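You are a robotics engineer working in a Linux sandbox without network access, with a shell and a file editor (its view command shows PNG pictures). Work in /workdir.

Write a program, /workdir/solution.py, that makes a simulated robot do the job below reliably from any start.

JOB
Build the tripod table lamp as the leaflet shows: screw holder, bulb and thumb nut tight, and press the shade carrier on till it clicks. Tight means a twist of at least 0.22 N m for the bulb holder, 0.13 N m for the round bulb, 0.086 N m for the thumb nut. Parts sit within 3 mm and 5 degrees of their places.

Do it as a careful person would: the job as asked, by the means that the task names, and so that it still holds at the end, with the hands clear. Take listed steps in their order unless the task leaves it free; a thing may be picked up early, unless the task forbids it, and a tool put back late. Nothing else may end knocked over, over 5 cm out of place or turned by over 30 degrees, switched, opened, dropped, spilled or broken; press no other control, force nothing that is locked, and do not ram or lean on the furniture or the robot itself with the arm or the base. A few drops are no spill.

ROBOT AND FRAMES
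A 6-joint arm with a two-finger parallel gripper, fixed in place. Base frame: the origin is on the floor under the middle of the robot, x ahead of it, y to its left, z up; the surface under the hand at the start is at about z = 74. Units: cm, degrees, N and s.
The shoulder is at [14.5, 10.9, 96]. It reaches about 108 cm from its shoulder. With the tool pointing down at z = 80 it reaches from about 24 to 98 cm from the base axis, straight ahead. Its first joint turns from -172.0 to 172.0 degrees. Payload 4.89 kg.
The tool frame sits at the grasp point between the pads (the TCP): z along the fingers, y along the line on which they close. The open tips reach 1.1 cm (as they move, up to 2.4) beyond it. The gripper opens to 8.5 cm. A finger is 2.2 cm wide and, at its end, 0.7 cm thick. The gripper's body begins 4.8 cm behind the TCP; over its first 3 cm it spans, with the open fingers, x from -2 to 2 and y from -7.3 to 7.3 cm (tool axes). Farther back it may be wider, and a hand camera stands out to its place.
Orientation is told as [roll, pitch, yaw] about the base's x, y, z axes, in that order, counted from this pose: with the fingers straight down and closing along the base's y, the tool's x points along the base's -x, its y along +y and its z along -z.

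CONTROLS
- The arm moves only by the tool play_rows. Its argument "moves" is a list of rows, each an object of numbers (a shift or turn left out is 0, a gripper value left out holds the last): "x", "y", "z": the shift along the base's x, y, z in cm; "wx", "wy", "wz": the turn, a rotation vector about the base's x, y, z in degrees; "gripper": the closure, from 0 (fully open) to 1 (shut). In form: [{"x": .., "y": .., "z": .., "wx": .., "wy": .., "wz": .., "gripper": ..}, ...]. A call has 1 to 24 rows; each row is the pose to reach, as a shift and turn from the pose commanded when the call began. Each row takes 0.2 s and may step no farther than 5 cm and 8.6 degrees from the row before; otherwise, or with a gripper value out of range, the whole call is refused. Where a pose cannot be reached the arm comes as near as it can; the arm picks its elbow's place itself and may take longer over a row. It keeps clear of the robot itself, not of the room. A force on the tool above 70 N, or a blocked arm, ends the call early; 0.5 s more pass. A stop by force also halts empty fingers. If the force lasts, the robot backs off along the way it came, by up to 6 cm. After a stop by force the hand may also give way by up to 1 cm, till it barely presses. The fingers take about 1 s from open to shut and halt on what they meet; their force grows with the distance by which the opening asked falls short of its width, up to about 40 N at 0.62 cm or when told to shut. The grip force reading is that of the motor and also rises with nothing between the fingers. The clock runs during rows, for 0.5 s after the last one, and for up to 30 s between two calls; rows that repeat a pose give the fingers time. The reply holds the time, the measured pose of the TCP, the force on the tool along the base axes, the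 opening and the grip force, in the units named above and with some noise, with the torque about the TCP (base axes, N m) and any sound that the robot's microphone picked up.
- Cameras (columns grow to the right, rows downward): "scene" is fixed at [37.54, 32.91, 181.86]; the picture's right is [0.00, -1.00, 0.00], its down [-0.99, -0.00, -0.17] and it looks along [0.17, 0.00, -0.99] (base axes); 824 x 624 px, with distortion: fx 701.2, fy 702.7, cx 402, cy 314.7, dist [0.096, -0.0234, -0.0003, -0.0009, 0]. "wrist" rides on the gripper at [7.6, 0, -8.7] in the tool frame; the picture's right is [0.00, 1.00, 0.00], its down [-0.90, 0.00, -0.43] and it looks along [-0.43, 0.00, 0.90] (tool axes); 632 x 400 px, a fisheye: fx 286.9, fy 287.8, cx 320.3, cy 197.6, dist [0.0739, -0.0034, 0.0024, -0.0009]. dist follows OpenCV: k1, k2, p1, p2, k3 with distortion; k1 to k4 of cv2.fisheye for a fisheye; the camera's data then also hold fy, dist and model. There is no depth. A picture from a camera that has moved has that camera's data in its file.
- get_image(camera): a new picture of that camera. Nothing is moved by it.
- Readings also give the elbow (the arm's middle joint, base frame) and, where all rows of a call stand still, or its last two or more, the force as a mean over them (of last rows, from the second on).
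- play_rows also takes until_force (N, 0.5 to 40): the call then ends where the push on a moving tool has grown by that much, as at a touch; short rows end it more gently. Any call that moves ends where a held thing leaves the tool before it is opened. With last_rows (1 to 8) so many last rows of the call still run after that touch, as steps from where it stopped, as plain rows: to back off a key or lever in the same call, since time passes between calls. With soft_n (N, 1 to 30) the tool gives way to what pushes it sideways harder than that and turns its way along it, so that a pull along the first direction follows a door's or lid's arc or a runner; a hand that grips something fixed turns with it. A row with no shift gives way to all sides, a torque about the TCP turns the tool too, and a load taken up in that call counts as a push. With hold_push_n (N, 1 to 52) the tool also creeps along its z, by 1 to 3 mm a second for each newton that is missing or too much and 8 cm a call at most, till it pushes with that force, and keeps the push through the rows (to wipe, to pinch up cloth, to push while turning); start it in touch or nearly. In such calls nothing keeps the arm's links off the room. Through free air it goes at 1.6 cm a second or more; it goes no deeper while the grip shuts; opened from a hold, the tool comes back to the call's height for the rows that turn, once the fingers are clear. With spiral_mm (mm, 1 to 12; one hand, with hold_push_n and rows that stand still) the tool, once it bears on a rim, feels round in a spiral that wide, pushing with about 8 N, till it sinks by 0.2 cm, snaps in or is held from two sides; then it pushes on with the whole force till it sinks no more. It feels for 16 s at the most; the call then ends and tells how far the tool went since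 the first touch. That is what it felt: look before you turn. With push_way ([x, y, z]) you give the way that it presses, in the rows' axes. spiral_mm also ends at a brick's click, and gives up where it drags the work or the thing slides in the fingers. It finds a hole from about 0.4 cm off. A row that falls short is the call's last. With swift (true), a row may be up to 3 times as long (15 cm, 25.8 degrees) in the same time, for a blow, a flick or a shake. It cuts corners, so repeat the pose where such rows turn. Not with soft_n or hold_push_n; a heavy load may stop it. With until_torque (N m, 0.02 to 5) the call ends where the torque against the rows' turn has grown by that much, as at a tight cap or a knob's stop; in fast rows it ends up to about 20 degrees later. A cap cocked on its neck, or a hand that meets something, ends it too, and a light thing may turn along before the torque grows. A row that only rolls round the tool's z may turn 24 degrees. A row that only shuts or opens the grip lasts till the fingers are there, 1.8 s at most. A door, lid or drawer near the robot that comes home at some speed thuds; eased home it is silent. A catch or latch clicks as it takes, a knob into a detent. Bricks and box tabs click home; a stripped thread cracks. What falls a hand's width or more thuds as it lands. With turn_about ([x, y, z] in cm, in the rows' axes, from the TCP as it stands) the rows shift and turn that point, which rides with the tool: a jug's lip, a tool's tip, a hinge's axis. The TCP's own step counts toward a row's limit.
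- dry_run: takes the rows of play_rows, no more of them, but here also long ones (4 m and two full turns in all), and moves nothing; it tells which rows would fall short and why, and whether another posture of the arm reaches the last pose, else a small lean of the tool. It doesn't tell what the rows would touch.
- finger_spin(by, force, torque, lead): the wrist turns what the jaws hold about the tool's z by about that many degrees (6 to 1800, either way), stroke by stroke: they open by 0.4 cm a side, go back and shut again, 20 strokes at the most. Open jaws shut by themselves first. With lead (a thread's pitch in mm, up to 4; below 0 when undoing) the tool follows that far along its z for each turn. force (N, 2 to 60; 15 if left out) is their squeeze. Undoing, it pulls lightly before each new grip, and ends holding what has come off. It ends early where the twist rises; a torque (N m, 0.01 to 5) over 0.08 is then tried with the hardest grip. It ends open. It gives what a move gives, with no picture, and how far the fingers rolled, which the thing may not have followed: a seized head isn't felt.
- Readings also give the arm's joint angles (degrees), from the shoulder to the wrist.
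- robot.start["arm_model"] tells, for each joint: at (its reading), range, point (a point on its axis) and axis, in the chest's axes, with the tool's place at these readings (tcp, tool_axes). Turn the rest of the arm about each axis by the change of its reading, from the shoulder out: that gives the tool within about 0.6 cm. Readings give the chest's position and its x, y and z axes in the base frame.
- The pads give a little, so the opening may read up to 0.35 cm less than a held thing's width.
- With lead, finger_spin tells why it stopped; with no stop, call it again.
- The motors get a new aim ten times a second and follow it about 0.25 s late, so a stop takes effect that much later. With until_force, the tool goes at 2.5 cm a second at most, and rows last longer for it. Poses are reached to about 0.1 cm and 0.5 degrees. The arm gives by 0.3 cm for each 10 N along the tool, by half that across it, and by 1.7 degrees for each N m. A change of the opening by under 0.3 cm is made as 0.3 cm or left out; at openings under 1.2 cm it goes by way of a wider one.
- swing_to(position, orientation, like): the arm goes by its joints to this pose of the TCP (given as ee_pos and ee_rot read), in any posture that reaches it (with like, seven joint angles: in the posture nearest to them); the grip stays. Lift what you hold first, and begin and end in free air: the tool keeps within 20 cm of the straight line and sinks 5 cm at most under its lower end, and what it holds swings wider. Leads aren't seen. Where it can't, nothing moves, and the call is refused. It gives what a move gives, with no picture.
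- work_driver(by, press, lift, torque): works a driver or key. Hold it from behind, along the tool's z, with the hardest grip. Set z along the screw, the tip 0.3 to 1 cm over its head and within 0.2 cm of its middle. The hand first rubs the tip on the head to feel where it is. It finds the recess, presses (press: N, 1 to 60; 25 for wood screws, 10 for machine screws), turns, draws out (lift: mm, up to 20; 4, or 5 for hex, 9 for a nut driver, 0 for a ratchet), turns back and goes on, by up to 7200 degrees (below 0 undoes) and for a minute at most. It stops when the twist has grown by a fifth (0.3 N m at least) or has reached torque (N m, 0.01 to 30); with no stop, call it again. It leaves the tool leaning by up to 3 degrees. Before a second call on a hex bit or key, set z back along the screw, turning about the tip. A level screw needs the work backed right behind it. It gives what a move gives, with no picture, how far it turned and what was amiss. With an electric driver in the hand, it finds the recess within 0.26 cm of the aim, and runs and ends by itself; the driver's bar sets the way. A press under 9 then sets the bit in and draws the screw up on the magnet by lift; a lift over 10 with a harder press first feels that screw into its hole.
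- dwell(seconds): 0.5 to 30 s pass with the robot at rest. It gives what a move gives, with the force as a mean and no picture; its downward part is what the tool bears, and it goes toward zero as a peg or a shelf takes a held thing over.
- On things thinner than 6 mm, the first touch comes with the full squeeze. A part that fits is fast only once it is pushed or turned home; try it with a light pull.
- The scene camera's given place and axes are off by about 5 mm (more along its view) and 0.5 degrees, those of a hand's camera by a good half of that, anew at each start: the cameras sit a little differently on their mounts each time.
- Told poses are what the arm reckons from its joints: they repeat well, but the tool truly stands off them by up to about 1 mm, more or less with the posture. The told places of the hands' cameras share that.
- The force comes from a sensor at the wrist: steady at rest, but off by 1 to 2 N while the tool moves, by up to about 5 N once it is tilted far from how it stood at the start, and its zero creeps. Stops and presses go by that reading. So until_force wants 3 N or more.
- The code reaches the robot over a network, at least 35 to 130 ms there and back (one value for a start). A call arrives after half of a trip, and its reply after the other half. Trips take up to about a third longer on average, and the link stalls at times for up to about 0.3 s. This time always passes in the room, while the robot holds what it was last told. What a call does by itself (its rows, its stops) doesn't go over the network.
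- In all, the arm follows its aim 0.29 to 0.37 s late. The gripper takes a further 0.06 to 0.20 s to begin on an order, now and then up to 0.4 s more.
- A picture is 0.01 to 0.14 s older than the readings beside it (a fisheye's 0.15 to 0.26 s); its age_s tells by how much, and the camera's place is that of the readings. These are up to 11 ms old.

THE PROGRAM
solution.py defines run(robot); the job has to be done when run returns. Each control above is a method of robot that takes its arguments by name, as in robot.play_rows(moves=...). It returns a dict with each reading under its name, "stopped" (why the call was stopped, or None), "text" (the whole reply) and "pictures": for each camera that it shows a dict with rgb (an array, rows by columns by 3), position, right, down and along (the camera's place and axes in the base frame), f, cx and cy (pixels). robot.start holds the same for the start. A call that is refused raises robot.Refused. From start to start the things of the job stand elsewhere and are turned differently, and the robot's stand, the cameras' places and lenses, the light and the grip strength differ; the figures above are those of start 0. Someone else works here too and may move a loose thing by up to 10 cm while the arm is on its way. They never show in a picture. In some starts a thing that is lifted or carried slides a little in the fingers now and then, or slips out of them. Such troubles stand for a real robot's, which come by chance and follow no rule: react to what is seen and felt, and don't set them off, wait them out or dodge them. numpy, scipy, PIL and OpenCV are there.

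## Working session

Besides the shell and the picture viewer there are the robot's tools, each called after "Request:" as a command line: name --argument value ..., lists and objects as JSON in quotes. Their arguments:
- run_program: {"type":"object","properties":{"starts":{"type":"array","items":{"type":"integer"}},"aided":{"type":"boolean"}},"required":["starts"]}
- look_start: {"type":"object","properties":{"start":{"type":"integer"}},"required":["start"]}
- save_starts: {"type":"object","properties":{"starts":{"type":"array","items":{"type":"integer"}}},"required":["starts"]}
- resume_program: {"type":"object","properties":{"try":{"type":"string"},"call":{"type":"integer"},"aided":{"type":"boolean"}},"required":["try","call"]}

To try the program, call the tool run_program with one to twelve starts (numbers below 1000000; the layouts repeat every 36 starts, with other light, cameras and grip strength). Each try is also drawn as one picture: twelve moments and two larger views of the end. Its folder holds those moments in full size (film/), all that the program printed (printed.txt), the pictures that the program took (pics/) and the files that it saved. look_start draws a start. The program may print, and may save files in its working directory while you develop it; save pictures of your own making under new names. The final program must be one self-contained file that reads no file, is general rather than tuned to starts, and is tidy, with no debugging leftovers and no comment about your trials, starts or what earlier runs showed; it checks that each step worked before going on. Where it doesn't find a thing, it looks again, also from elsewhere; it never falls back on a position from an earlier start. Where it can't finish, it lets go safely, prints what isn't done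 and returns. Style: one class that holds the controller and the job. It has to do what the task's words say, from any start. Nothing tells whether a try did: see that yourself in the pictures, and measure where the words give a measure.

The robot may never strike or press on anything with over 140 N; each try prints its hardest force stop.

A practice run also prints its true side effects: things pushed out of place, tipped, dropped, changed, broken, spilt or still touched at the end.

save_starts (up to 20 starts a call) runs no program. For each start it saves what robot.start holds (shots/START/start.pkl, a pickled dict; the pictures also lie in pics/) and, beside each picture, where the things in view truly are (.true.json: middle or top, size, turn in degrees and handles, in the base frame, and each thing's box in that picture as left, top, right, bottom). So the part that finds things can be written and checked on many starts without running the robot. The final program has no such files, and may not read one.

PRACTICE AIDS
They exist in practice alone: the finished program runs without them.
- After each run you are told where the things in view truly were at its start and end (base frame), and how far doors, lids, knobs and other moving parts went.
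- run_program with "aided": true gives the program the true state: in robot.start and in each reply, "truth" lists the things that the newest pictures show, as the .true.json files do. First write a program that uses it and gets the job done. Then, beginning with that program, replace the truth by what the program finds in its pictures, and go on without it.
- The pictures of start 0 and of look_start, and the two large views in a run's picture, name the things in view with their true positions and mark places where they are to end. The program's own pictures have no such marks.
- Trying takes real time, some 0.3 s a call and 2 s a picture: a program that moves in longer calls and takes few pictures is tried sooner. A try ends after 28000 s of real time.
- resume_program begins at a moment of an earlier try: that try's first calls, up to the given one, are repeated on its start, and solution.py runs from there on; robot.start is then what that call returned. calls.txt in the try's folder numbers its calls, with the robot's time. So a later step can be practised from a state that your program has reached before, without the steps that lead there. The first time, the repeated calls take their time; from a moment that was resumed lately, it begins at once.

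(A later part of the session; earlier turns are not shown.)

```bash
cd /workdir && cat src/e_grasps.py; sed -n 1,230p src/f_job.py
```

```text
# ---------------------------------------------------------------- grasps and seats

# Round parts: width between the pads, and how low on the part the finger tips go.
ROUND_GRIPS = {"foot": (0.98, 14.6), "hub": (5.7, 0.35), "holder": (4.46, 1.2), "bulb": (3.85, GLOBE_HEIGHT - 1.2),
               "shade": (2.36, 9.82), "nut": (2.66, 0.55)}

# The width and the height at which they are taken when they lie on the side, and when they stand on the head.
UPSET_GRIPS = {"hub": ((5.7, 1.0), (5.7, 1.0)), "holder": ((4.46, 2.1), (5.6, 0.2)), "nut": ((2.66, 1.15), (2.66, 1.0))}


def seat_on(base, height, entry, looks, beside=0.0, travel=0.0):
    """How a part goes onto its base: its height there when set down, how far it enters, the heights above
    that at which to look, how far beside the hole to feel for the rim, and its way when screwed or pressed."""
    return SimpleNamespace(base=base, height=height, entry=entry, looks=looks, beside=beside, travel=travel)


SEATS = {"leg": seat_on("foot", SOCKET_FLOOR + LEG_HALF, 1.4, (3.0,), 1.2),
         "hub": seat_on("foot", 13.0, 2.0, (5.0,)),
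         "holder": seat_on("hub", 2.4, 0.8, (3.0,), 0.9, 0.4),
         "bulb": seat_on("holder", 2.85, 0.7, (2.8,), 1.25, 0.8),
         "carrier": seat_on("holder", 1.3, 2.05, (9.0, 3.2), travel=0.9),
         "shade": seat_on("carrier", SADDLE_TOP - BOSS_BOTTOM, 2.0, (13.0, 4.0)),
         "nut": seat_on("shade", BOSS_TOP + 0.53, 0.27, (2.4,), 0.7, 0.53)}
STAND_SEAT = seat_on("stand", STAND_FLOOR, 1.6, (3.5,), 1.35)
SEAT_YAWS = {"carrier": range(30, 360, 60), "shade": range(60, 360, 120)}

# Shifts in cm along and across the hand camera's line of sight by which a part feels for its hole, in turn.
PROBES = sorted(((0.11 * i, 0.11 * j) for i in range(-3, 4) for j in range(-2, 3) if np.hypot(i, 1.5 * j) < 3.4),
                key=lambda step: np.hypot(step[0], 1.5 * step[1]))
LEG_PROBES = ((-0.45, -0.3), (-1.05, -0.3), (0.15, -0.3), (-0.6, -0.7))
LEG_TILT = 21

# Screwed parts: the thread's pitch in mm, the twist in N m to which they are tightened, and how far in cm
# the hand bears down meanwhile, so that what lies beneath doesn't turn along.
THREADS = {"holder": (1.5, 0.33, 0.5), "bulb": (2.6, 0.2, 0.25), "nut": (0.85, 0.15, 0.45)}


def grasp(rot, tips, width, cost=0.0):
    """A hold on a part: the tool's pose in the part's frame, with the finger tips' middle at `tips`."""
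    return dict(pose=frame(rot, tips - rot[:, 2] * finger_reach(width)), width=width, opening=width + 1.3, cost=cost)


def tool_axes(z, y):
    return np.column_stack([np.cross(y, z), y, z])


def round_grasps(kind, tilts):
    width, low = ROUND_GRIPS[kind]
    for tilt, azimuth in itertools.product(tilts, range(0, 360, 20)):
        rot = leaning(azimuth, tilt)
        inset = 1.1 - min(abs(tilt) / 40, 0.5)
        corner = Z * low - np.sign(tilt or 1) * inset * heading(azimuth)
        yield grasp(rot, corner - np.sign(tilt or 1) * 1.1 * rot[:, 0], width, abs(tilt) / 40)


def upset_grasps(thing, turning):
    """Holds across a round part that lies on its side or head; those for turning it over lean half the way."""
    up, kind = thing["pose"][2, :3], thing["kind"]
    on_head = up[2] < -0.7
    width, height = UPSET_GRIPS[kind][int(on_head)]
    tilts = ((135, 128, 142) if on_head else (45, 52, 59, 38)) if turning else range(45, 181, 15)
    for tilt, azimuth, flip, past in itertools.product(tilts, range(0, 360, 20), (0, 180), (0.8, 0.45, 0.15)):
        rot = leaning(azimuth, tilt, flip)
        if rot[:, 2] @ up < -0.55 and abs(rot[:, 1] @ up) < 0.2:
            yield grasp(rot, Z * height + past * rot[:, 2], width, 1.8 - past + rot[:, 2] @ up + 3 * abs(rot[:, 1] @ up))


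def wall_grasps(shade, turning):
    """Holds on either rim of a shade that lies on its side or head; those for turning it over lean half the way."""
    up = shade["pose"][2, :3]
    tilts = (45, -45, 58, -58, 32, -32) if turning else range(-60, 61, 20)
    for (height, inward), azimuth, tilt, flip in itertools.product(((0.9, Z), (9.1, -Z)), range(0, 360, 20), tilts, (1, -1)):
        y = heading(azimuth)
        z = turn(y, tilt) @ inward
        if z @ up < -0.45 and abs(y @ up) < 0.3:
            cost = abs(abs(tilt) - 45) / 30 if turning else 1 + z @ up
            yield dict(grasp(tool_axes(z, flip * y), 8.7 * y + Z * height + z, 0.4, cost + abs(y @ up)), opening=2.4)


def leg_grasps(leg, final):
    """Holds on a lying leg's slanted middle; the final ones lean so that it can be stood up with the hand clear of the rod."""
    middle = unit([LEG_OFFSET, 0, -LEG_KINK])
    up = max((side * face for face in (Y, np.cross(middle, Y)) for side in (1, -1)), key=lambda face: leg["pose"][2, :3] @ face)
    width = 2 * (LEG_WIDTH if up[1] else LEG_THICK)
    choices = [(50, 1.0, 0, 0), (56, 1.5, 0, 0.15), (60, 2.0, 0, 0.3)]
    if not final:
        choices = [(slope, offset + np.sign(slope - 90), 0, abs(slope - 90) / 40 + abs(offset) / 6)
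                   for slope in (89, 75, 60, 45, 105, 120, 135) for offset in (0, 2, -2, 3.6, -3.6)]
        choices += [(slope, 0, roll, 2.5) for slope in (89, 70, 110) for roll in (16, -16)]
    ends = (np.sign(up[0]),) if final and not up[1] else (1, -1)
    for end, (slope, offset, roll, cost) in itertools.product(ends, choices):
        along = end * middle
        z = np.cos(np.radians(slope)) * along - np.sin(np.radians(slope)) * up
        rot = tool_axes(z, np.cross(up, along))
        rot = turn(along, roll) @ (rot if rot[:, 0] @ along > 0 else tool_axes(z, -rot[:, 1]))
        depth = 0.5 - abs(roll) / 30
        hold = grasp(rot, along * offset - depth * up + np.sign(90 - slope) * 1.1 * rot[:, 0], width, cost)
        yield hold
        if not final:
            yield dict(hold, opening=width + 0.7, cost=cost + 0.8)


def lying_bulb_grasps(bulb, final):
    """Holds on the globe; the final ones lean towards the cap, so that the bulb can be stood up."""
    up = bulb["pose"][2, :3]
    across = unit(np.cross(up, Z))
    pitches = (28, 18, 38) if final else range(-50, 51, 10)
    for pitch, yaw, roll, flip in itertools.product(pitches, (0, 15, -15), (0,) if final else (0, 12, -12, 22, -22), (1, -1)):
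        y = turn(up, yaw) @ across
        spin = turn(np.cross(y, up), roll)
        rot = spin @ tool_axes(turn(y, pitch) @ -up, flip * y)
        past = 1.1 - abs(roll) / 35 - max(abs(pitch) - 30, 0) / 80
        cost = abs(pitch - 28 * final) / 50 + abs(yaw) / 40 + abs(roll) / 20 + 0.3 * final * (rot[2, 0] > 0)
        hides_stand = final and pitch > 30 and rot[2, 0] > 0
        if not hides_stand:
            yield grasp(rot, Z * GLOBE_HEIGHT + past * rot[:, 2], ROUND_GRIPS["bulb"][0], cost)


def carrier_grasps(carrier, final):
    """Holds across both wires, or across the ring where the wires lie one above the other."""
    up = carrier["pose"][2, :3]
    roll = wrap(90 - bearing(up), 180)
    if not lies(carrier):
        holds = [(X, 6.0, 1.0, 5.66, 0)]
    elif abs(roll) > 32:
        holds = [(unit(np.cross(up, Z)), 0.9, 1.0, 5.36, 0)]
    else:
        holds = [(heading(-share * roll), height, past + abs(share * roll) / 35, 5.28 * heading(share * roll)[0] + 0.38,
                  share + 1.1 - past)
                 for share, height in ((0, 4.5), (0, 3.5), (0.25, 3.3), (0.5, 3.3), (0.65, 2.6)) for past in (1.1, 0.85, 0.6)]
    slopes = (75, 65, 85, 55, 45) if final else range(45, 150, 10)
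    for (y, height, past, width, cost), slope, side, flip in itertools.product(holds, slopes, (1, -1), (1, -1)):
        rot = tool_axes(turn(side * y, slope) @ -Z, flip * y)
        awkward = abs(slope - (75 if final else 100)) / 60 + 0.4 * final * (rot[2, 0] > 0)
        if rot[:, 2] @ up < -0.1:
            yield grasp(rot, Z * height + past * rot[:, 2], width, cost + awkward)


def wire_grasps(carrier):
    """Holds on one wire of a lying carrier, for which the hand needs little room and may lean well aside."""
    up = carrier["pose"][2, :3]
    for side, lean, slope, flip in itertools.product((1, -1), (0, 20, -20, 35, -35), (90, 65, 115), (1, -1)):
        y = turn(Z, lean) @ unit(np.cross(up, Z))
        rot = tool_axes(turn(y, slope) @ Z, flip * y)
        yield grasp(rot, np.array([2.64 * side, 0, 4.5]) + 0.6 * rot[:, 2], 0.38, 2.5 + abs(lean) / 60)


def grasps(thing, final):
    """Holds by which a part can be fitted (final), or just carried to a better place."""
    kind = thing["kind"]
    if kind == "leg":
        return list(leg_grasps(thing, final))
    if kind == "carrier":
        return [*carrier_grasps(thing, final), *(wire_grasps(thing) if lies(thing) and not final else ())]
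    if kind == "bulb" and lies(thing):
        return list(lying_bulb_grasps(thing, final))
    if upset(thing):
        return list((wall_grasps if kind == "shade" else upset_grasps)(thing, final))
    if not final:
        return list(round_grasps(kind, (0, 12, 24, 34, -24, -36, -48)))
    return list(round_grasps(kind, {"shade": (0, 8, 16, 24), "hub": (0, 10, 20)}.get(kind, (0,))))


def seat_poses(kind, seat, foot_yaw=0, taken=()):
    """Poses that a part may take on its base, in the base's frame, in which the foot is turned by `foot_yaw`.
    The shade is set true to the carrier, as both are later turned together."""
    if kind == "shade":
        foot_yaw -= wrap(foot_yaw + SEAT_YAWS["carrier"][0], 60)
    if kind != "leg":
        return [frame(turn(Z, foot_yaw + yaw), Z * seat.height) for yaw in SEAT_YAWS.get(kind, range(0, 360, 20))]
    upright = [frame(turn(Z, a), heading(a) * (SOCKET_RADIUS - LEG_OFFSET) + Z * seat.height) for a in (0, 120, 240)]
    return [pose @ frame(turn(Y, flip)) for pose in upright for flip in (0, 180)
            if all(np.linalg.norm(pose[:3, 3] - spot) > 2 for spot in taken)]


def leading_corner(pose, hold):
    """The corner of an upright leg's lower end that is farthest from the hand and the rod, and the two ways to it."""
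    ahead, outward = pose[:3, 1] * (1 if hold["pose"][1, 2] > -0.3 else -1), pose[:3, 0] * np.sign(pose[2, 2])
    return tip(part("leg", pose)) + LEG_THICK * ahead + LEG_WIDTH * outward, ahead, outward


def above(kind, place, hold, lift):
    """Tool pose that holds a part over its place; an upright leg is tilted over its leading corner."""
    tool = place @ hold["pose"]
    if kind == "leg" and abs(place[2, 2]) > 0.9:
        corner, ahead, outward = leading_corner(place, hold)
        tool = frame(turn(np.cross(Z, ahead + outward), LEG_TILT), corner) @ shifted(tool, -corner)
    return shifted(tool, lift * Z)


def way_off(pose, foot):
    """Poses by which a shade comes up off the lamp, tilted, with the stem midway between two spokes, boss and wall."""
    gate = frame(pos=(-4.85, 0, 9.5))
    stem = apply(inverse(pose), [*foot[:2, 3], apply(pose, 9.5 * Z)[2]])
    gate = frame(turn(Z, 120 * round((bearing(stem) - 180) / 120))) @ gate
    rot, first = turn(Z, bearing((pose @ gate)[:3, 0])) @ turn(Y, 15), (pose @ gate)[2, 3] - foot[2, 3] + 0.8
    return [frame(rot, foot[:3, 3] + Z * height) @ inverse(gate) for height in np.linspace(max(first, 13.2), 42.5, 8)]


def standing_leg_grasps(leg):
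    """Holds from above on the two faces of a leg that stands in its socket."""
    upright = turn(Y, 90 - 90 * np.sign(leg["pose"][2, 2]))
    return [dict(grasp(upright @ leaning(azimuth, 0), upright @ [-0.8, 0, 2.9], 2 * LEG_THICK), opening=3.8) for azimuth in (0, 180)]


# ---------------------------------------------------------------- the controller and the job

TABLE_LEVEL = 74.0
KIT = {"foot": 1, "shade": 1, "leg": 3, "hub": 1, "holder": 1, "stand": 1, "bulb": 1, "carrier": 1, "nut": 1}
STACK = ("hub", "holder", "bulb", "carrier", "shade", "nut")
ROW_KEYS = ("x", "y", "z", "wx", "wy", "wz")
BARE, SCANT, AMPLE = 0.15, 0.35, 1.5
FOOT_ERRORS = ((0, 0, 0), (0.5, 0, 6), (-0.5, 0, -6), (0, 0.5, 0), (0, -0.5, 0))


class LampBuilder:
    """Drives the arm and builds the lamp. A step that fails raises RuntimeError and is tried again."""

    def __init__(self, robot):
        self.robot, self.troubles = robot, (RuntimeError, ValueError, LookupError, robot.Refused)
        self.arm = arm_layout(robot.start)
        self.level = TABLE_LEVEL
        self.mount, self.calibrated, self.colour = frame(), False, None
        self.field = self.table = None
        self.things, self.built, self.barred, self.fallen = [], [], [], set()
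        self.held = self.hold = self.doubted = None
        self.surveys = 0
        self.read(robot.start)

    # ------------------------------------------------------------ moving

    def read(self, reply):
        self.reply = reply
        self.tool = frame(Rotation.from_euler("xyz", reply["ee_rot"], degrees=True).as_matrix() @ TOOL_DOWN, reply["ee_pos"])
        self.joints = np.delete(reply["joint angles"], 2)
        self.gap = reply["finger_gap"]
        if self.held:
            self.put(self.held, self.tool @ inverse(self.hold["pose"]))

    def check_hold(self):
        if self.held and (self.gap < self.hold["empty"] or "left the tool" in (self.reply["stopped"] or "")):
            thing, self.held = self.held, None
            self.lose(thing, "slipped out of the fingers")

    def follow(self, poses, **options):
        """Plays tool poses in turn. Returns False if a touch that was asked for ended the move."""
        poses = [pose for a, b in zip([self.tool] + poses, poses) for pose in straight(a, b, 4.5)]
        for first in range(0, len(poses), 23):
            batch = poses[first:first + 23]
            rows = [dict(zip(ROW_KEYS, map(float, difference(self.tool, pose)))) for pose in batch]
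            self.read(self.robot.play_rows(moves=rows + rows[-1:], **options))
            self.check_hold()
            if "blocked" in (self.reply["stopped"] or ""):
                self.barred.append(self.tool)
            elif self.reply["stopped"] and options:
                return False
            if self.reply["stopped"] or not alike(self.tool, batch[-1], 1.2, 4):
                raise RuntimeError(f"a move ended short ({self.reply['stopped'] or 'out of reach'})")
        return True

    def line(self, goal, step=2.0, **options):
        return self.follow(straight(self.tool, goal, step), **options)

    def settle(self, goal):
        """Goes to a near pose and corrects what is left over."""
        for _ in range(3):
            self.line(goal, 1.0)
            if alike(self.tool, goal, 0.04, 0.35):
                break

    def set_gap(self, gap):
        self.read(self.robot.play_rows(moves=[dict(gripper=float(np.clip(1 - gap / 8.5, 0, 1)))] * 2))

    def pause(self):
        self.read(self.robot.dwell(seconds=0.5))
        self.check_hold()

    def go(self, goal):
        path = self.route(goal)
        if path is None:
            raise RuntimeError("no free way for the arm")
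        self.follow(path)

    # ------------------------------------------------------------ planning

    def all(self, kind):
        return [thing for thing in self.things if thing["kind"] == kind]

    def one(self, kind):
        """A part of this kind, a loose one if there is any."""
        found = sorted(self.all(kind), key=self.is_built)
        if not found:
            raise RuntimeError(f"the {kind} wasn't found")
        return found[0]

    def is_built(self, thing):
        return any(thing is other for other in self.built)

    def others(self, *left_out):
        return [thing for thing in self.things if not any(thing is other for other in left_out)]

    def clearance(self, spheres, things):
        """Least distance of spheres from the room's obstacles and from these parts."""
        points, radii = spheres[:, :3], spheres[:, 3]
        least = 3.0
        if self.field is not None:
            cells = (points - [*AREA[0], self.level]).T
            least = min(least, (ndimage.map_coordinates(self.field, cells, order=1, mode="nearest") - radii).min())
        for thing in things:
            least = min(least, (part_distance(thing, points, radii + least) - radii).min())
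        return least

    def room_at(self, joints, gap, things, load=None, floor=0.1):
        """Clearance of the whole arm; below zero also if it comes too near itself, or nearer to the table than `floor`."""
        if joints is None:
            return -np.inf
        spheres, leeway = robot_spheres(self.arm, joints, gap, load)
        leeway = min(leeway, (spheres[:, 2] - spheres[:, 3]).min() - self.level - floor)
        return min(leeway if leeway < 0 else np.inf, self.clearance(spheres, things))

    def room(self, stations, things, floor=0.1):
        """Least clearance over tool poses, each with its opening."""
        joints = [arm_joints(self.arm, tool) for tool, _ in stations]
        barred = any(alike(stations[0][0], tool, 1.0, 14) for tool in self.barred)
        least = -np.inf if barred or any(q is None for q in joints) else np.inf
        for q, (_, gap) in zip(joints, stations):
            if least > 0:
                least = min(least, self.room_at(q, gap, things, floor=floor))
        return least

    def load(self):
        return placed_spheres(part(self.held["kind"], inverse(self.hold["pose"]))) if self.held else None

    def waypoints(self, goal):
        """Poses by which a move may go: over and behind its two ends, and high over the table between them."""
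        for end in (self.tool, goal):
            outward = heading(bearing(end[:3, 3] - self.arm["base"]))
            aside = np.cross(Z, outward)
            yield from (backed(end, 7), shifted(end, 5 * Z))
            for height, shift in itertools.product((12, 21.5, 28, 35, 42), (0 * Z, -9 * outward, -18 * outward, 7 * outward,
                                                                           10 * aside, -10 * aside)):
                if self.level + height > end[2, 3] - 6:
                    yield shifted(end, shift + Z * max(self.level + height - end[2, 3], 0))
        first, last = (bearing(end[:3, 3] - self.arm["base"]) for end in (self.tool, goal))
        for azimuth, radius, height in itertools.product(np.linspace(first, last, 3), (40, 52, 66), (34, 45)):
            yield self.lookout(azimuth, radius, 0, height)

    def route(self, goal):
        """Tool poses that lead to a goal over everything in the way, or None."""
        things, load = self.others(self.held), self.load()
        nodes = [self.joints] + [arm_joints(self.arm, pose) for pose in (goal, *self.waypoints(goal))]
        if nodes[1] is None:
            return None
        nodes = np.array([q for q in nodes if q is not None])
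        spots = np.array([arm_chain(self.arm, q)[0][:3, 3] for q in nodes])

        @remembered
        def room(q):
            return self.room_at(q, self.gap, things, load, 1.0)

        def surcharge(a, b):
            """Nothing for ample room all the way, much for scant room; near a tight end less is asked."""
            charge = 0
            for q in joint_steps(nodes[a], nodes[b])[::-1]:
                ranges = np.linalg.norm(spots[:2] - arm_chain(self.arm, q)[0][:3, 3], axis=1)
                ends = np.array([room(nodes[0]), room(nodes[1])])
                if room(q) < min(0.5, *(ends - 0.2 + (0.04 + np.clip(-0.15 * ends, 0, 0.25)) * ranges)):
                    return np.inf
                charge = max(charge, 100 * (min(AMPLE, *(ends + 0.12 * ranges)) - room(q)))
            return charge

        lengths = joint_distance(nodes, nodes[:, None]) + 12
        high = spots[:, 2] > self.level + (11 if self.held else 21)
        lengths[(cdist(spots[:, :2], spots[:, :2]) > 11) & ~np.outer(high, high)] = np.inf
        path = cheapest_path(lengths, surcharge)
        if path is None:
            return None
        steps = [q for a, b in zip(path, path[1:]) for q in joint_steps(nodes[a], nodes[b])]
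        return thinned(self.tool, [arm_chain(self.arm, q)[0] for q in steps[:-1]] + [goal])

    def pick_room(self, thing, hold, things, floor=0.1):
        tool = thing["pose"] @ hold["pose"]
        room = self.room([(tool, hold["opening"]), (tool, hold["width"]), (backed(tool, 3), hold["opening"]),
                          (backed(tool, 6), hold["opening"]), (shifted(tool, 4 * Z), hold["width"])], things, floor)
        for gap in (hold["opening"], hold["width"] + 0.7) if room > 0 else ():
            hand = hand_spheres(round(gap, 1))
            if (shape_distance(SHAPES[thing["kind"]], apply(hold["pose"], hand[:, :3])) - hand[:, 3]).min() < 0.05:
                return -np.inf
        return room

    def plan(self, thing, holds, goals=(), lift=0, things=None, least=SCANT):
        """The best pair of a hold and one of the goals, as (hold, goal's index), or None."""
        things = [other for other in (self.things if things is None else things) if other is not thing]

        @remembered
        def strain(tool):
            joints = arm_joints(self.arm, tool) if tool[2, 2] < 0.1 else None
            return np.inf if joints is None else (joints[5] / 250) ** 2 + max(30 - joints[2], 0) / 30

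        @remembered
        def pick_room(i):
            return self.pick_room(thing, holds[i], things)

        @remembered
        def place_room(tool, over, width):
            return self.room([(tool, width + 0.8), (over, width), (backed(tool, 3), width + 0.8),
                              (backed(tool, 7), width + 0.8)], things)

        options = []
        for i, hold in enumerate(holds):
            cost = hold["cost"] + strain(thing["pose"] @ hold["pose"])
            if cost < np.inf:
                options += [(cost + strain(goal @ hold["pose"]), i, j) for j, goal in enumerate(goals)] or [(cost, i, None)]
        best, choice = -np.inf, None
        for cost, i, j in sorted(options, key=lambda option: option[0]):
            if 2 * AMPLE - cost <= best:
                break
            room = min(AMPLE, pick_room(i))
            if room > least and room + AMPLE - cost > best:
                there = AMPLE if j is None else min(AMPLE, place_room(
                    goals[j] @ holds[i]["pose"], above(thing["kind"], goals[j], holds[i], lift), holds[i]["width"]))
                if there > min(least, SCANT) and room + there - cost > best:
                    best, choice = room + there - cost, (holds[i], j)
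        return choice

    # ------------------------------------------------------------ looking

    def look(self):
        self.pause()
        view = make_view(self.robot.get_image(camera="wrist")["pictures"]["wrist"], self.tool, self.gap)
        aim(view, self.mount, 0.1 if self.calibrated else 0.8)
        if self.colour is not None:
            develop(view, self.colour)
        return view
```

```bash
cd /workdir && sed -n 231,640p src/f_job.py
```

```text
    def lookout(self, azimuth, radius, roll, height=36):
        """A tool pose from which the camera overlooks the table."""
        return frame(leaning(azimuth, 6, roll), self.arm["base"] * [1, 1, 0] + heading(azimuth) * radius + Z * (self.level + height))

    def tour(self, poses):
        """Pictures from those of the poses that the arm can safely reach."""
        views = []
        for pose in poses:
            clear = self.room_at(arm_joints(self.arm, pose), self.gap, self.others(self.held), self.load()) > AMPLE
            path = self.route(pose) if clear else None
            if path:
                self.follow(path)
                if not self.held and self.gap < 8 and self.room_at(self.joints, 8.5, self.things) > AMPLE:
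                    self.set_gap(8.5)
                views.append(self.look())
                if self.held:
                    blot(views[-1], views[-1]["mask"], placed_spheres(self.held))
        return views

    def chart(self, views, guessed=()):
        heights, self.table = obstacle_heights(views, [*self.others(self.held), *guessed], self.level, self.arm["base"])
        self.field = distance_field(heights)

    def survey(self):
        """Looks over the table from near the robot and from farther out, finds the parts and charts the rest."""
        shift = (0, 6, -5, 3)[self.surveys % 4]
        self.surveys += 1
        views = self.tour([self.lookout(azimuth - abs(shift), 46, 4 * shift) for azimuth in (70, 45, 20, -5)])
        if self.colour is None and views:
            self.colour = table_colour(views, self.level)
            for view in views:
                develop(view, self.colour)
            self.chart(views)
        views += self.tour([self.lookout(azimuth + shift, 62 + shift, 80 * (-1) ** i, 34 + 4 * bool(self.built))
                            for i, azimuth in enumerate(range(-10, 101, 12))])
        if len(views) < 3:
            raise RuntimeError("too few places to look from")
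        if not self.calibrated:
            self.find_camera(views)
            self.chart(views)
            views += self.calibrate(views)
        self.find_parts(views)
        self.chart(views)

    def find_camera(self, views):
        """A first correction of the camera's mount from how the foot shows; finds the tall parts with it."""
        results = []
        for foot in proposals("foot", colour_slices(views, self.level), self.level, 4):
            for view in views:
                aim(view, self.mount, 0.8)
            near = best_views(foot, views, 10)
            if len(near) > 2:
                face_sockets(foot, near)
                change = adjust([foot], near, *resting_slack(foot), (1.5, 1.2, 0.8, 0.5, 0.3, 0.2), (), MOUNT_SLACK)
                results.append((score([foot], near), change, foot))
        merit, change, foot = max(results, key=lambda result: result[0], default=(0, None, None))
        if merit < SEEN:
            raise RuntimeError("the foot wasn't found")
        self.mount = self.mount @ change
        for view in views:
            aim(view, self.mount, 0.4)
        self.things = [foot] + detect("shade", 1, views, colour_slices(views, self.level), self.level, [foot])

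    def close_views(self, spot, ranges, ways):
        """Pictures of a spot with the hand rolled, tilted and turned aside in these ways, each from as near as is safe."""
        azimuth, views = bearing(spot - self.arm["base"]), []
        for roll, tilt, side in ways:
            rot = leaning(azimuth + side, tilt, roll)
            poses = [frame(rot, spot - rot @ (CAMERA_PLACE + unit([-0.25, 0, 0.97]) * far)) for far in ranges]
            views += self.tour([pose for pose in poses if self.room([(pose, self.gap)], self.others(self.held)) > 2.5][:1])
        return views

    def calibrate(self, views):
        """Corrects the camera's mount from close views of the foot, and returns those."""
        foot = self.one("foot")
        close = self.close_views(foot["pose"][:3, 3] + 4 * Z, (22, 26, 30, 35), (
            (-100, 15, 0), (-60, 30, -35), (0, 25, 0), (0, -8, 0), (60, 30, 35), (100, 15, 0), (155, 50, 0)))
        change = adjust([foot], close + best_views(foot, views, 6), *resting_slack(foot, level=0.06),
                        (0.6, 0.4, 0.3, 0.2, 0.15, 0.12), self.things, MOUNT_SLACK)
        shares = [agreement(foot, view, self.things) for view in close]
        if len(close) < 3 or any(share < SEEN and count > 30 for share, count in shares):
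            raise RuntimeError("the foot isn't where it was seen")
        self.mount, self.calibrated = self.mount @ change, True
        for view in views + close:
            aim(view, self.mount)
        return close

    def find_parts(self, views):
        """Checks the known parts against new views and searches for those that are missing."""
        self.things = [thing for thing in self.things if not thing.get("lost")]
        loose = [thing for thing in self.others(self.held, *self.built) if thing["kind"] != "foot"]
        self.search_lamp(views)
        slices = functools.lru_cache(maxsize=None)(lambda: colour_slices(views, self.level))
        for foot in self.all("foot"):
            moved_away = not self.refit(foot, best_views(foot, views, 5))
            if moved_away:
                found = detect("foot", 1, views, slices(), self.level, [])
                if not found:
                    raise RuntimeError("the foot wasn't found again")
                self.put(foot, frame(foot["pose"][:3, :3], found[0]["pose"][:3, 3]))
            if moved_away or len(self.built) <= KIT["leg"]:
                self.find_turn(foot, best_views(foot, views, 4), 0.4)
        self.things = self.others(*(thing for thing in loose if not self.refit(thing, best_views(thing, views, 5))))
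        for kind, count in KIT.items():
            missing = count - sum(thing is not self.doubted for thing in self.all(kind))
            found = detect(kind, missing, views, slices(), self.level, self.others(self.held)) if missing else []
            if kind not in self.fallen:
                self.things, missing, found = self.things + found, missing - len(found), []
            if missing:
                self.chart(views, found)
                self.search(found + suspects(kind, views, slices(), self.level, self.others(self.held) + found), missing, views)
            if len(self.all(kind)) > count:
                self.things = self.others(self.doubted)
                self.built = [thing for thing in self.built if thing is not self.doubted]
        self.doubted = None

    def search_lamp(self, views):
        """Looks for the part that is due, if it is missing, on the lamp. One that stands on its thread may stay there."""
        for count, kind in enumerate(STACK, KIT["leg"]):
            if count == len(self.built) and not self.all(kind):
                seat = self.one(SEATS[kind].base)["pose"] @ frame(pos=Z * SEATS[kind].height)
                merit, thing = perched(kind, seat, views, self.things, self.level)
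                if merit > FOUND:
                    self.things.append(thing)
                    self.built += [thing] * (kind in THREADS)
                return

    def search(self, guesses, missing, views):
        """Looks from close by at the places where missing parts may lie, any way up."""
        for guess in guesses:
            if missing:
                self.things.append(guess)
                try:
                    close = self.close_views(centre(guess), (21, 25, 30), ((-90, 10, 0), (0, 5, 0), (90, 10, 0), (150, 45, 0)))
                finally:
                    self.things.pop()
                merit, thing = identify(guess, close + best_views(guess, views, max(4 - len(close), 0)),
                                        self.others(self.held), self.level)
                if merit > FOUND:
                    self.things.append(thing)
                    missing -= 1

    def lose(self, thing, trouble):
        """Gives up the step; a loose part will be searched for anew."""
        if thing["kind"] != "foot" and not self.is_built(thing):
            thing["lost"] = True
            self.fallen.add(thing["kind"])
        raise RuntimeError(f"the {thing['kind']} {trouble}")

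    def group(self, thing):
        """A thing and what moves with it: the foot carries all that is built."""
        return [thing] + self.built * (thing["kind"] == "foot")

    def put(self, thing, pose):
        """Notes a thing's new pose."""
        change = pose @ inverse(thing["pose"])
        for member in self.group(thing):
            member["pose"] = change @ member["pose"]
        thing["pose"] = pose

    def refit(self, thing, views, freedom=None, least=SEEN):
        """Measures anew where a thing is; the farther from its old place, the more clearly it has to show there.
        False if the views show it in neither."""
        start, group = thing["pose"], self.group(thing)
        if not freedom and thing["kind"] == "foot":
            freedom = start, (0.4, 0.4, 0.08, 0, 0, 10 * (len(self.built) < KIT["leg"]))
        before = score(group, views, self.things)
        adjust(group, views, *(freedom or resting_slack(thing, 0.5)), (0.5, 0.35, 0.25, 0.15, 0.12), self.things)
        after = score(group, views, self.things)
        if before > least and after + 0.1 - 0.2 * np.linalg.norm(difference(start, thing["pose"])[:3]) < before:
            self.put(thing, start)
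        elif max(after, score([thing], views, self.things)) <= least:
            self.put(thing, start)
            return before > least
        return True

    def find_turn(self, thing, views, shift):
        """Measures anew a thing with three legs or spokes that may have turned by any angle."""
        start, trials = thing["pose"], []
        for yaw in range(-56, 60, 8):
            self.put(thing, start @ frame(turn(Z, yaw)))
            if self.refit(thing, views, (thing["pose"], (shift, shift, 0.08, 0, 0, 8))):
                own, whole = (score(members, views, self.things) for members in ([thing], self.group(thing)))
                trials.append((own + 0.15 * whole - abs(yaw) / 4000, thing["pose"]))
        self.put(thing, max(trials, key=lambda trial: trial[0], default=(0, start))[1])
        return bool(trials)

    def pads(self):
        """The frame between the pads about which a held part can pivot."""
        return self.tool @ frame(pos=Z * (finger_reach(self.gap) - 0.8))

    def measure_hold(self, view):
        """Measures how the held part sits in the fingers, also if it has slid there."""
        thing, others, pads = self.held, self.others(self.held), self.pads()
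        if thing["kind"] == "shade":
            self.find_turn(thing, [view], 0.1)
        lean, trials = 1.0 if thing["kind"] in ("leg", "bulb", "carrier") else 0.15, []
        for x, z, tilt in [(0, 0, 0), *itertools.product((0, -0.5, 0.5), (0, 0.5), (0, -8, 8))]:
            trial = part(thing["kind"], pads @ twist((x, 0, z, 0, tilt, 0)) @ inverse(pads) @ thing["pose"])
            slack = (0.4, 0.05, 0.3, 0.5, 6, 0.5) if trials else (0.1, 0.05, 0.04, lean / 2, lean, 0.4)
            adjust([trial], [view], pads, slack, (0.35, 0.25, 0.15, 0.12), others)
            trials.append((agreement(trial, view, others)[0] + 0.1 * (not trials), trial["pose"]))
            if trials[0][0] > 0.75:
                break
        merit, pose = max(trials, key=lambda trial: trial[0])
        if merit > SEEN:
            thing["pose"], self.hold["pose"] = pose, inverse(pose) @ self.tool

    def measure_tip(self, view, rise):
        """Measures the hold once more, now that a touch has shown the part's lower end to be higher by `rise`."""
        thing = self.held
        sight = tip(thing) - view["pose"][:3, 3]
        beyond = rise - np.clip(rise, -0.06, 0.06)
        thing["pose"] = shifted(thing["pose"], sight * [1, 1, 0] * beyond / sight[2] + rise * Z)
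        lean = 1.0 if thing["kind"] == "bulb" else 0.15
        adjust([thing], [view], frame(turn(Z, bearing(self.tool[:3, 1]) - 90), tip(thing)),
               (0.08, 0.06, 0.02, lean / 2, 3 * lean, lean), (0.25, 0.15, 0.12), self.others(thing))
        self.hold["pose"] = inverse(thing["pose"]) @ self.tool

    # ------------------------------------------------------------ handling

    def approach(self, thing, hold):
        """Looks at a part from close by and brings the open fingers round it."""
        if abs(self.gap - hold["opening"]) > 0.3:
            self.set_gap(hold["opening"])
        self.go(backed(thing["pose"] @ hold["pose"], 6))
        if not self.refit(self.one("foot") if self.is_built(thing) else thing, [self.look()]):
            self.lose(thing, "isn't where it was")
        tool = thing["pose"] @ hold["pose"]
        if self.pick_room(thing, hold, self.others(*self.group(thing)), -0.05) < 0.1:
            raise RuntimeError(f"the {thing['kind']} doesn't lie as it seemed")
        self.line(backed(tool, 3))
        if not self.line(tool, 0.4, until_force=6):
            self.barred.append(tool)
            self.line(backed(tool, 6))
            self.lose(thing, "couldn't be reached, as the fingers met something")
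        self.settle(tool)

    def grip(self, thing, width):
        """Shuts the fingers, gently on the bulb, and checks that the part is between them."""
        self.set_gap(width - 0.55 if thing["kind"] == "bulb" else 0)
        if not max(width - 0.4, 0.08) < self.gap < width + 0.3:
            self.let_go(width + 1.3)
            self.lose(thing, "isn't between the fingers")

    def pick(self, thing, hold, lift=4.0):
        self.approach(thing, hold)
        self.grip(thing, hold["width"])
        offset = (inverse(self.tool) @ thing["pose"] @ hold["pose"])[:3, 3] * [1, 0, 1]
        empty = self.gap - 0.25 if thing["kind"] == "bulb" else self.gap / 2
        self.held, self.hold = thing, dict(hold, pose=hold["pose"] @ frame(pos=-offset), empty=empty, rest=thing["pose"])
        self.line(shifted(self.tool, lift * Z), 1.0)

    def let_go(self, gap, back=6.0):
        self.held = None
        self.set_gap(gap)
        self.line(backed(self.tool, back), 1.0)

    def set_down(self, goal):
        """Puts the held part on the table."""
        thing = self.held
        self.go(shifted(goal @ self.hold["pose"], 4 * Z))
        self.measure_hold(self.look())
        tool = goal @ self.hold["pose"]
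        self.line(shifted(tool, 2 * Z), 1.0)
        self.feel(tool[:3, 3] - self.tool[:3, 3] - 0.4 * Z)
        self.let_go(self.hold["width"] + 1.2)
        thing["pose"], thing["askew"] = goal, False
        if not self.refit(thing, [self.look()]):
            self.lose(thing, "didn't stay where it was put")

    def put_back(self):
        """Returns what the hand holds to where it was taken from."""
        if self.held:
            self.set_down(self.hold["rest"])

    def spots(self, start, radius, things, reach=(40, 78)):
        """Places on the table with so much free room round them, nearest to `start` first."""
        cells = grid(1.0, self.level + 1)[::2, ::2][ndimage.distance_transform_edt(self.table)[::2, ::2] > radius]
        ranges = np.linalg.norm((cells - self.arm["base"])[:, :2], axis=1)
        cells = cells[(ranges > reach[0]) & (ranges < reach[1])].astype(float)
        for thing in things:
            cells = cells[distances_to(thing, cells) > radius + 0.5]
        return cells[np.argsort(np.linalg.norm((cells - start)[:, :2], axis=1))] * [1, 1, 0] + Z * start[2]

    def next_goals(self, thing):
        """Where a final hold has to take a part next, as far as that is settled, and how high over that it comes."""
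        kind = thing["kind"]
        if upset(thing):
            spot = np.r_[centre(thing)[:2], self.level]
            there = resting(kind, next_rests(thing)[0][0], bearing(self.arm["base"] - spot), spot)
            return [there["pose"] @ twin for twin in twins(kind)], 4
        seat = STAND_SEAT if kind == "bulb" and lies(thing) else SEATS[kind]
        if seat is STAND_SEAT or self.is_built(self.one(seat.base)):
            base, poses = self.free_seats(kind, seat, self.things)
            return [base @ pose for pose in poses], seat.looks[0]
        return (), 0

    def places(self, thing, others, shunned):
        """A resting part at free places from which it could be taken with a final hold, near and open ones first."""
        middle, radius = centre(thing), max(part_box(thing["kind"])[1][:2 + lies(thing)])
        spots = [spot for spot in [middle, *self.spots(middle, radius + 2.5, others)[::2]]
                 if all(distances_to(other, spot) > radius + 8 for other in shunned)][:150]
        costs = [np.linalg.norm(spot - middle) / 12 - min(self.clearance(np.r_[spot + 10 * Z, radius + 7][None], []), 0) / 2
                 for spot in spots]
        options = sorted((cost + abs(yaw) / 90, i, yaw)
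                         for i, cost in enumerate(costs) for yaw in (0, 25, -25, 55, -55, 90, -90, 135, -135, 180))
        for _, i, yaw in options:
            there = part(thing["kind"], frame(turn(Z, yaw), spots[i]) @ shifted(thing["pose"], -middle))
            if self.clearance(placed_spheres(there), others) > 1.0 and self.plan(
                    there, grasps(there, True), *self.next_goals(there), others, 0.9):
                yield there["pose"]

    def relay(self, thing, shunned=()):
        """Moves a part to a better place; one that is upset it turns over on the way if it can. False if it can't be moved."""
        kind, others = thing["kind"], self.others(thing)
        ways = [(RESTS[kind] + UPSETS.get(kind, []), False)]
        if upset(thing):
            ways.insert(0, (next_rests(thing), True))
        for rests, turning in ways:
            holds = [hold for hold in grasps(thing, turning) if self.pick_room(thing, hold, others) > BARE]
            as_it_lies = kind in ("bulb", "carrier") and not thing.get("askew")
            places = self.places(thing if as_it_lies else settled(thing, rests, self.level), others, shunned)
            for place in itertools.islice(places, 120 if holds else 0):
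                goals = [place @ twin for twin in twins(kind)] if turning else [place]
                choice = self.plan(thing, holds, goals, 4, least=BARE)
                if choice:
                    self.pick(thing, choice[0])
                    self.set_down(goals[choice[1]])
                    return True
        return False

    def clear_round(self, thing):
        """Moves away another part that keeps the hand from this one; a fitted shade is taken off again."""
        foot = self.one("foot")
        for shade in self.all("shade"):
            if self.is_built(shade) and distances_to(shade, centre(thing)) < 8:
                self.built.pop()
                return self.relay(shade, [thing]) and self.relay(thing, [foot])
        near = sorted(self.others(thing, *self.built), key=lambda other: distances_to(other, centre(thing)))
        for count, other in enumerate(near[:3], 1):
            rest = self.others(thing, *(member for gone in near[:count] for member in self.group(gone)))
            if not any(self.pick_room(thing, hold, rest) > BARE for hold in grasps(thing, False)):
                continue
            if other is foot and len(self.built) <= KIT["leg"]:
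                return self.move_foot(lambda pose: distances_to(thing, pose[:3, 3]) > 15, [0])
            if other["kind"] not in ("foot", "stand") and self.relay(other, [thing]):
                return
        self.lose(thing, "can't be reached")

    def take_off(self, shade):
        """Lifts a shade that has fallen round the lamp by its wall, and puts it on the table."""
        others, way = self.others(shade), way_off(shade["pose"], self.one("foot")["pose"])
        holds = [hold for hold in wall_grasps(shade, False)
                 if self.room([(pose @ hold["pose"], hold["width"]) for pose in way], others) > BARE]
        for place in itertools.islice(self.places(settled(shade, RESTS["shade"], self.level), others, ()), 120):
            choice = self.plan(shade, holds, [place], 4, least=BARE)
            if choice:
                self.pick(shade, choice[0], 0)
                start, self.hold["rest"] = self.tool, place
                if self.follow([pose @ self.hold["pose"] for pose in way], until_force=7):
                    return self.set_down(place)
                self.feel(start[:3, 3] - self.tool[:3, 3])
                self.let_go(choice[0]["opening"])
                break
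        self.lose(shade, "doesn't come off the lamp")

    def make_ready(self, thing):
        """Sees to it that a part can be taken with a final hold."""
        offset = centre(thing) - self.one("foot")["pose"][:3, 3]
        if thing["kind"] == "shade" and np.hypot(*offset[:2]) < 8 and offset[2] < 19.5:
            self.take_off(thing)
        for _ in range(6):
            if not upset(thing) and self.plan(thing, grasps(thing, True), *self.next_goals(thing)):
                break
            if not self.relay(thing):
                self.clear_round(thing)
        else:
            self.lose(thing, "can't be brought to lie right")
        if thing["kind"] == "bulb" and lies(thing):
            self.release(thing, self.insert(thing, STAND_SEAT))

    def free_seats(self, kind, seat, things):
        """The pose of a part's base among these things, and the poses that the part may take on it."""
        foot, base = (next((t["pose"] for t in things if t["kind"] == name), None) for name in ("foot", seat.base))
        if base is None:
            raise RuntimeError(f"the {seat.base} wasn't found")
        taken = [apply(inverse(self.one("foot")["pose"]), leg["pose"][:3, 3]) for leg in self.built]
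        return base, seat_poses(kind, seat, bearing(foot[:3, 0]) - bearing(base[:3, 0]), taken)

    def seat_plan(self, thing, seat, things):
        """The hold and the pose on its base for a part among these things, or None."""
        base, poses = self.free_seats(thing["kind"], seat, things)
        choice = self.plan(thing, grasps(thing, True), [base @ pose for pose in poses], seat.looks[0], things)
        return choice and (choice[0], poses[choice[1]])

    def insert(self, thing, seat):
        """Takes a part and sets it into or onto its base; returns its place there. The fingers still hold it."""
        choice = self.seat_plan(thing, seat, self.things)
        if not choice:
            raise RuntimeError(f"there is no room to fit the {thing['kind']}")
        base, (hold, pose) = self.one(seat.base), choice
        self.pick(thing, hold)
        if not (self.plant if thing["kind"] == "leg" else self.lower)(base, pose, seat):
            self.line(shifted(self.tool, (seat.looks[0] - seat.entry) * Z), 0.5)
            self.put_back()
            self.lose(thing, "doesn't go on")
        return base["pose"] @ pose

    def lower(self, base, pose, seat):
```

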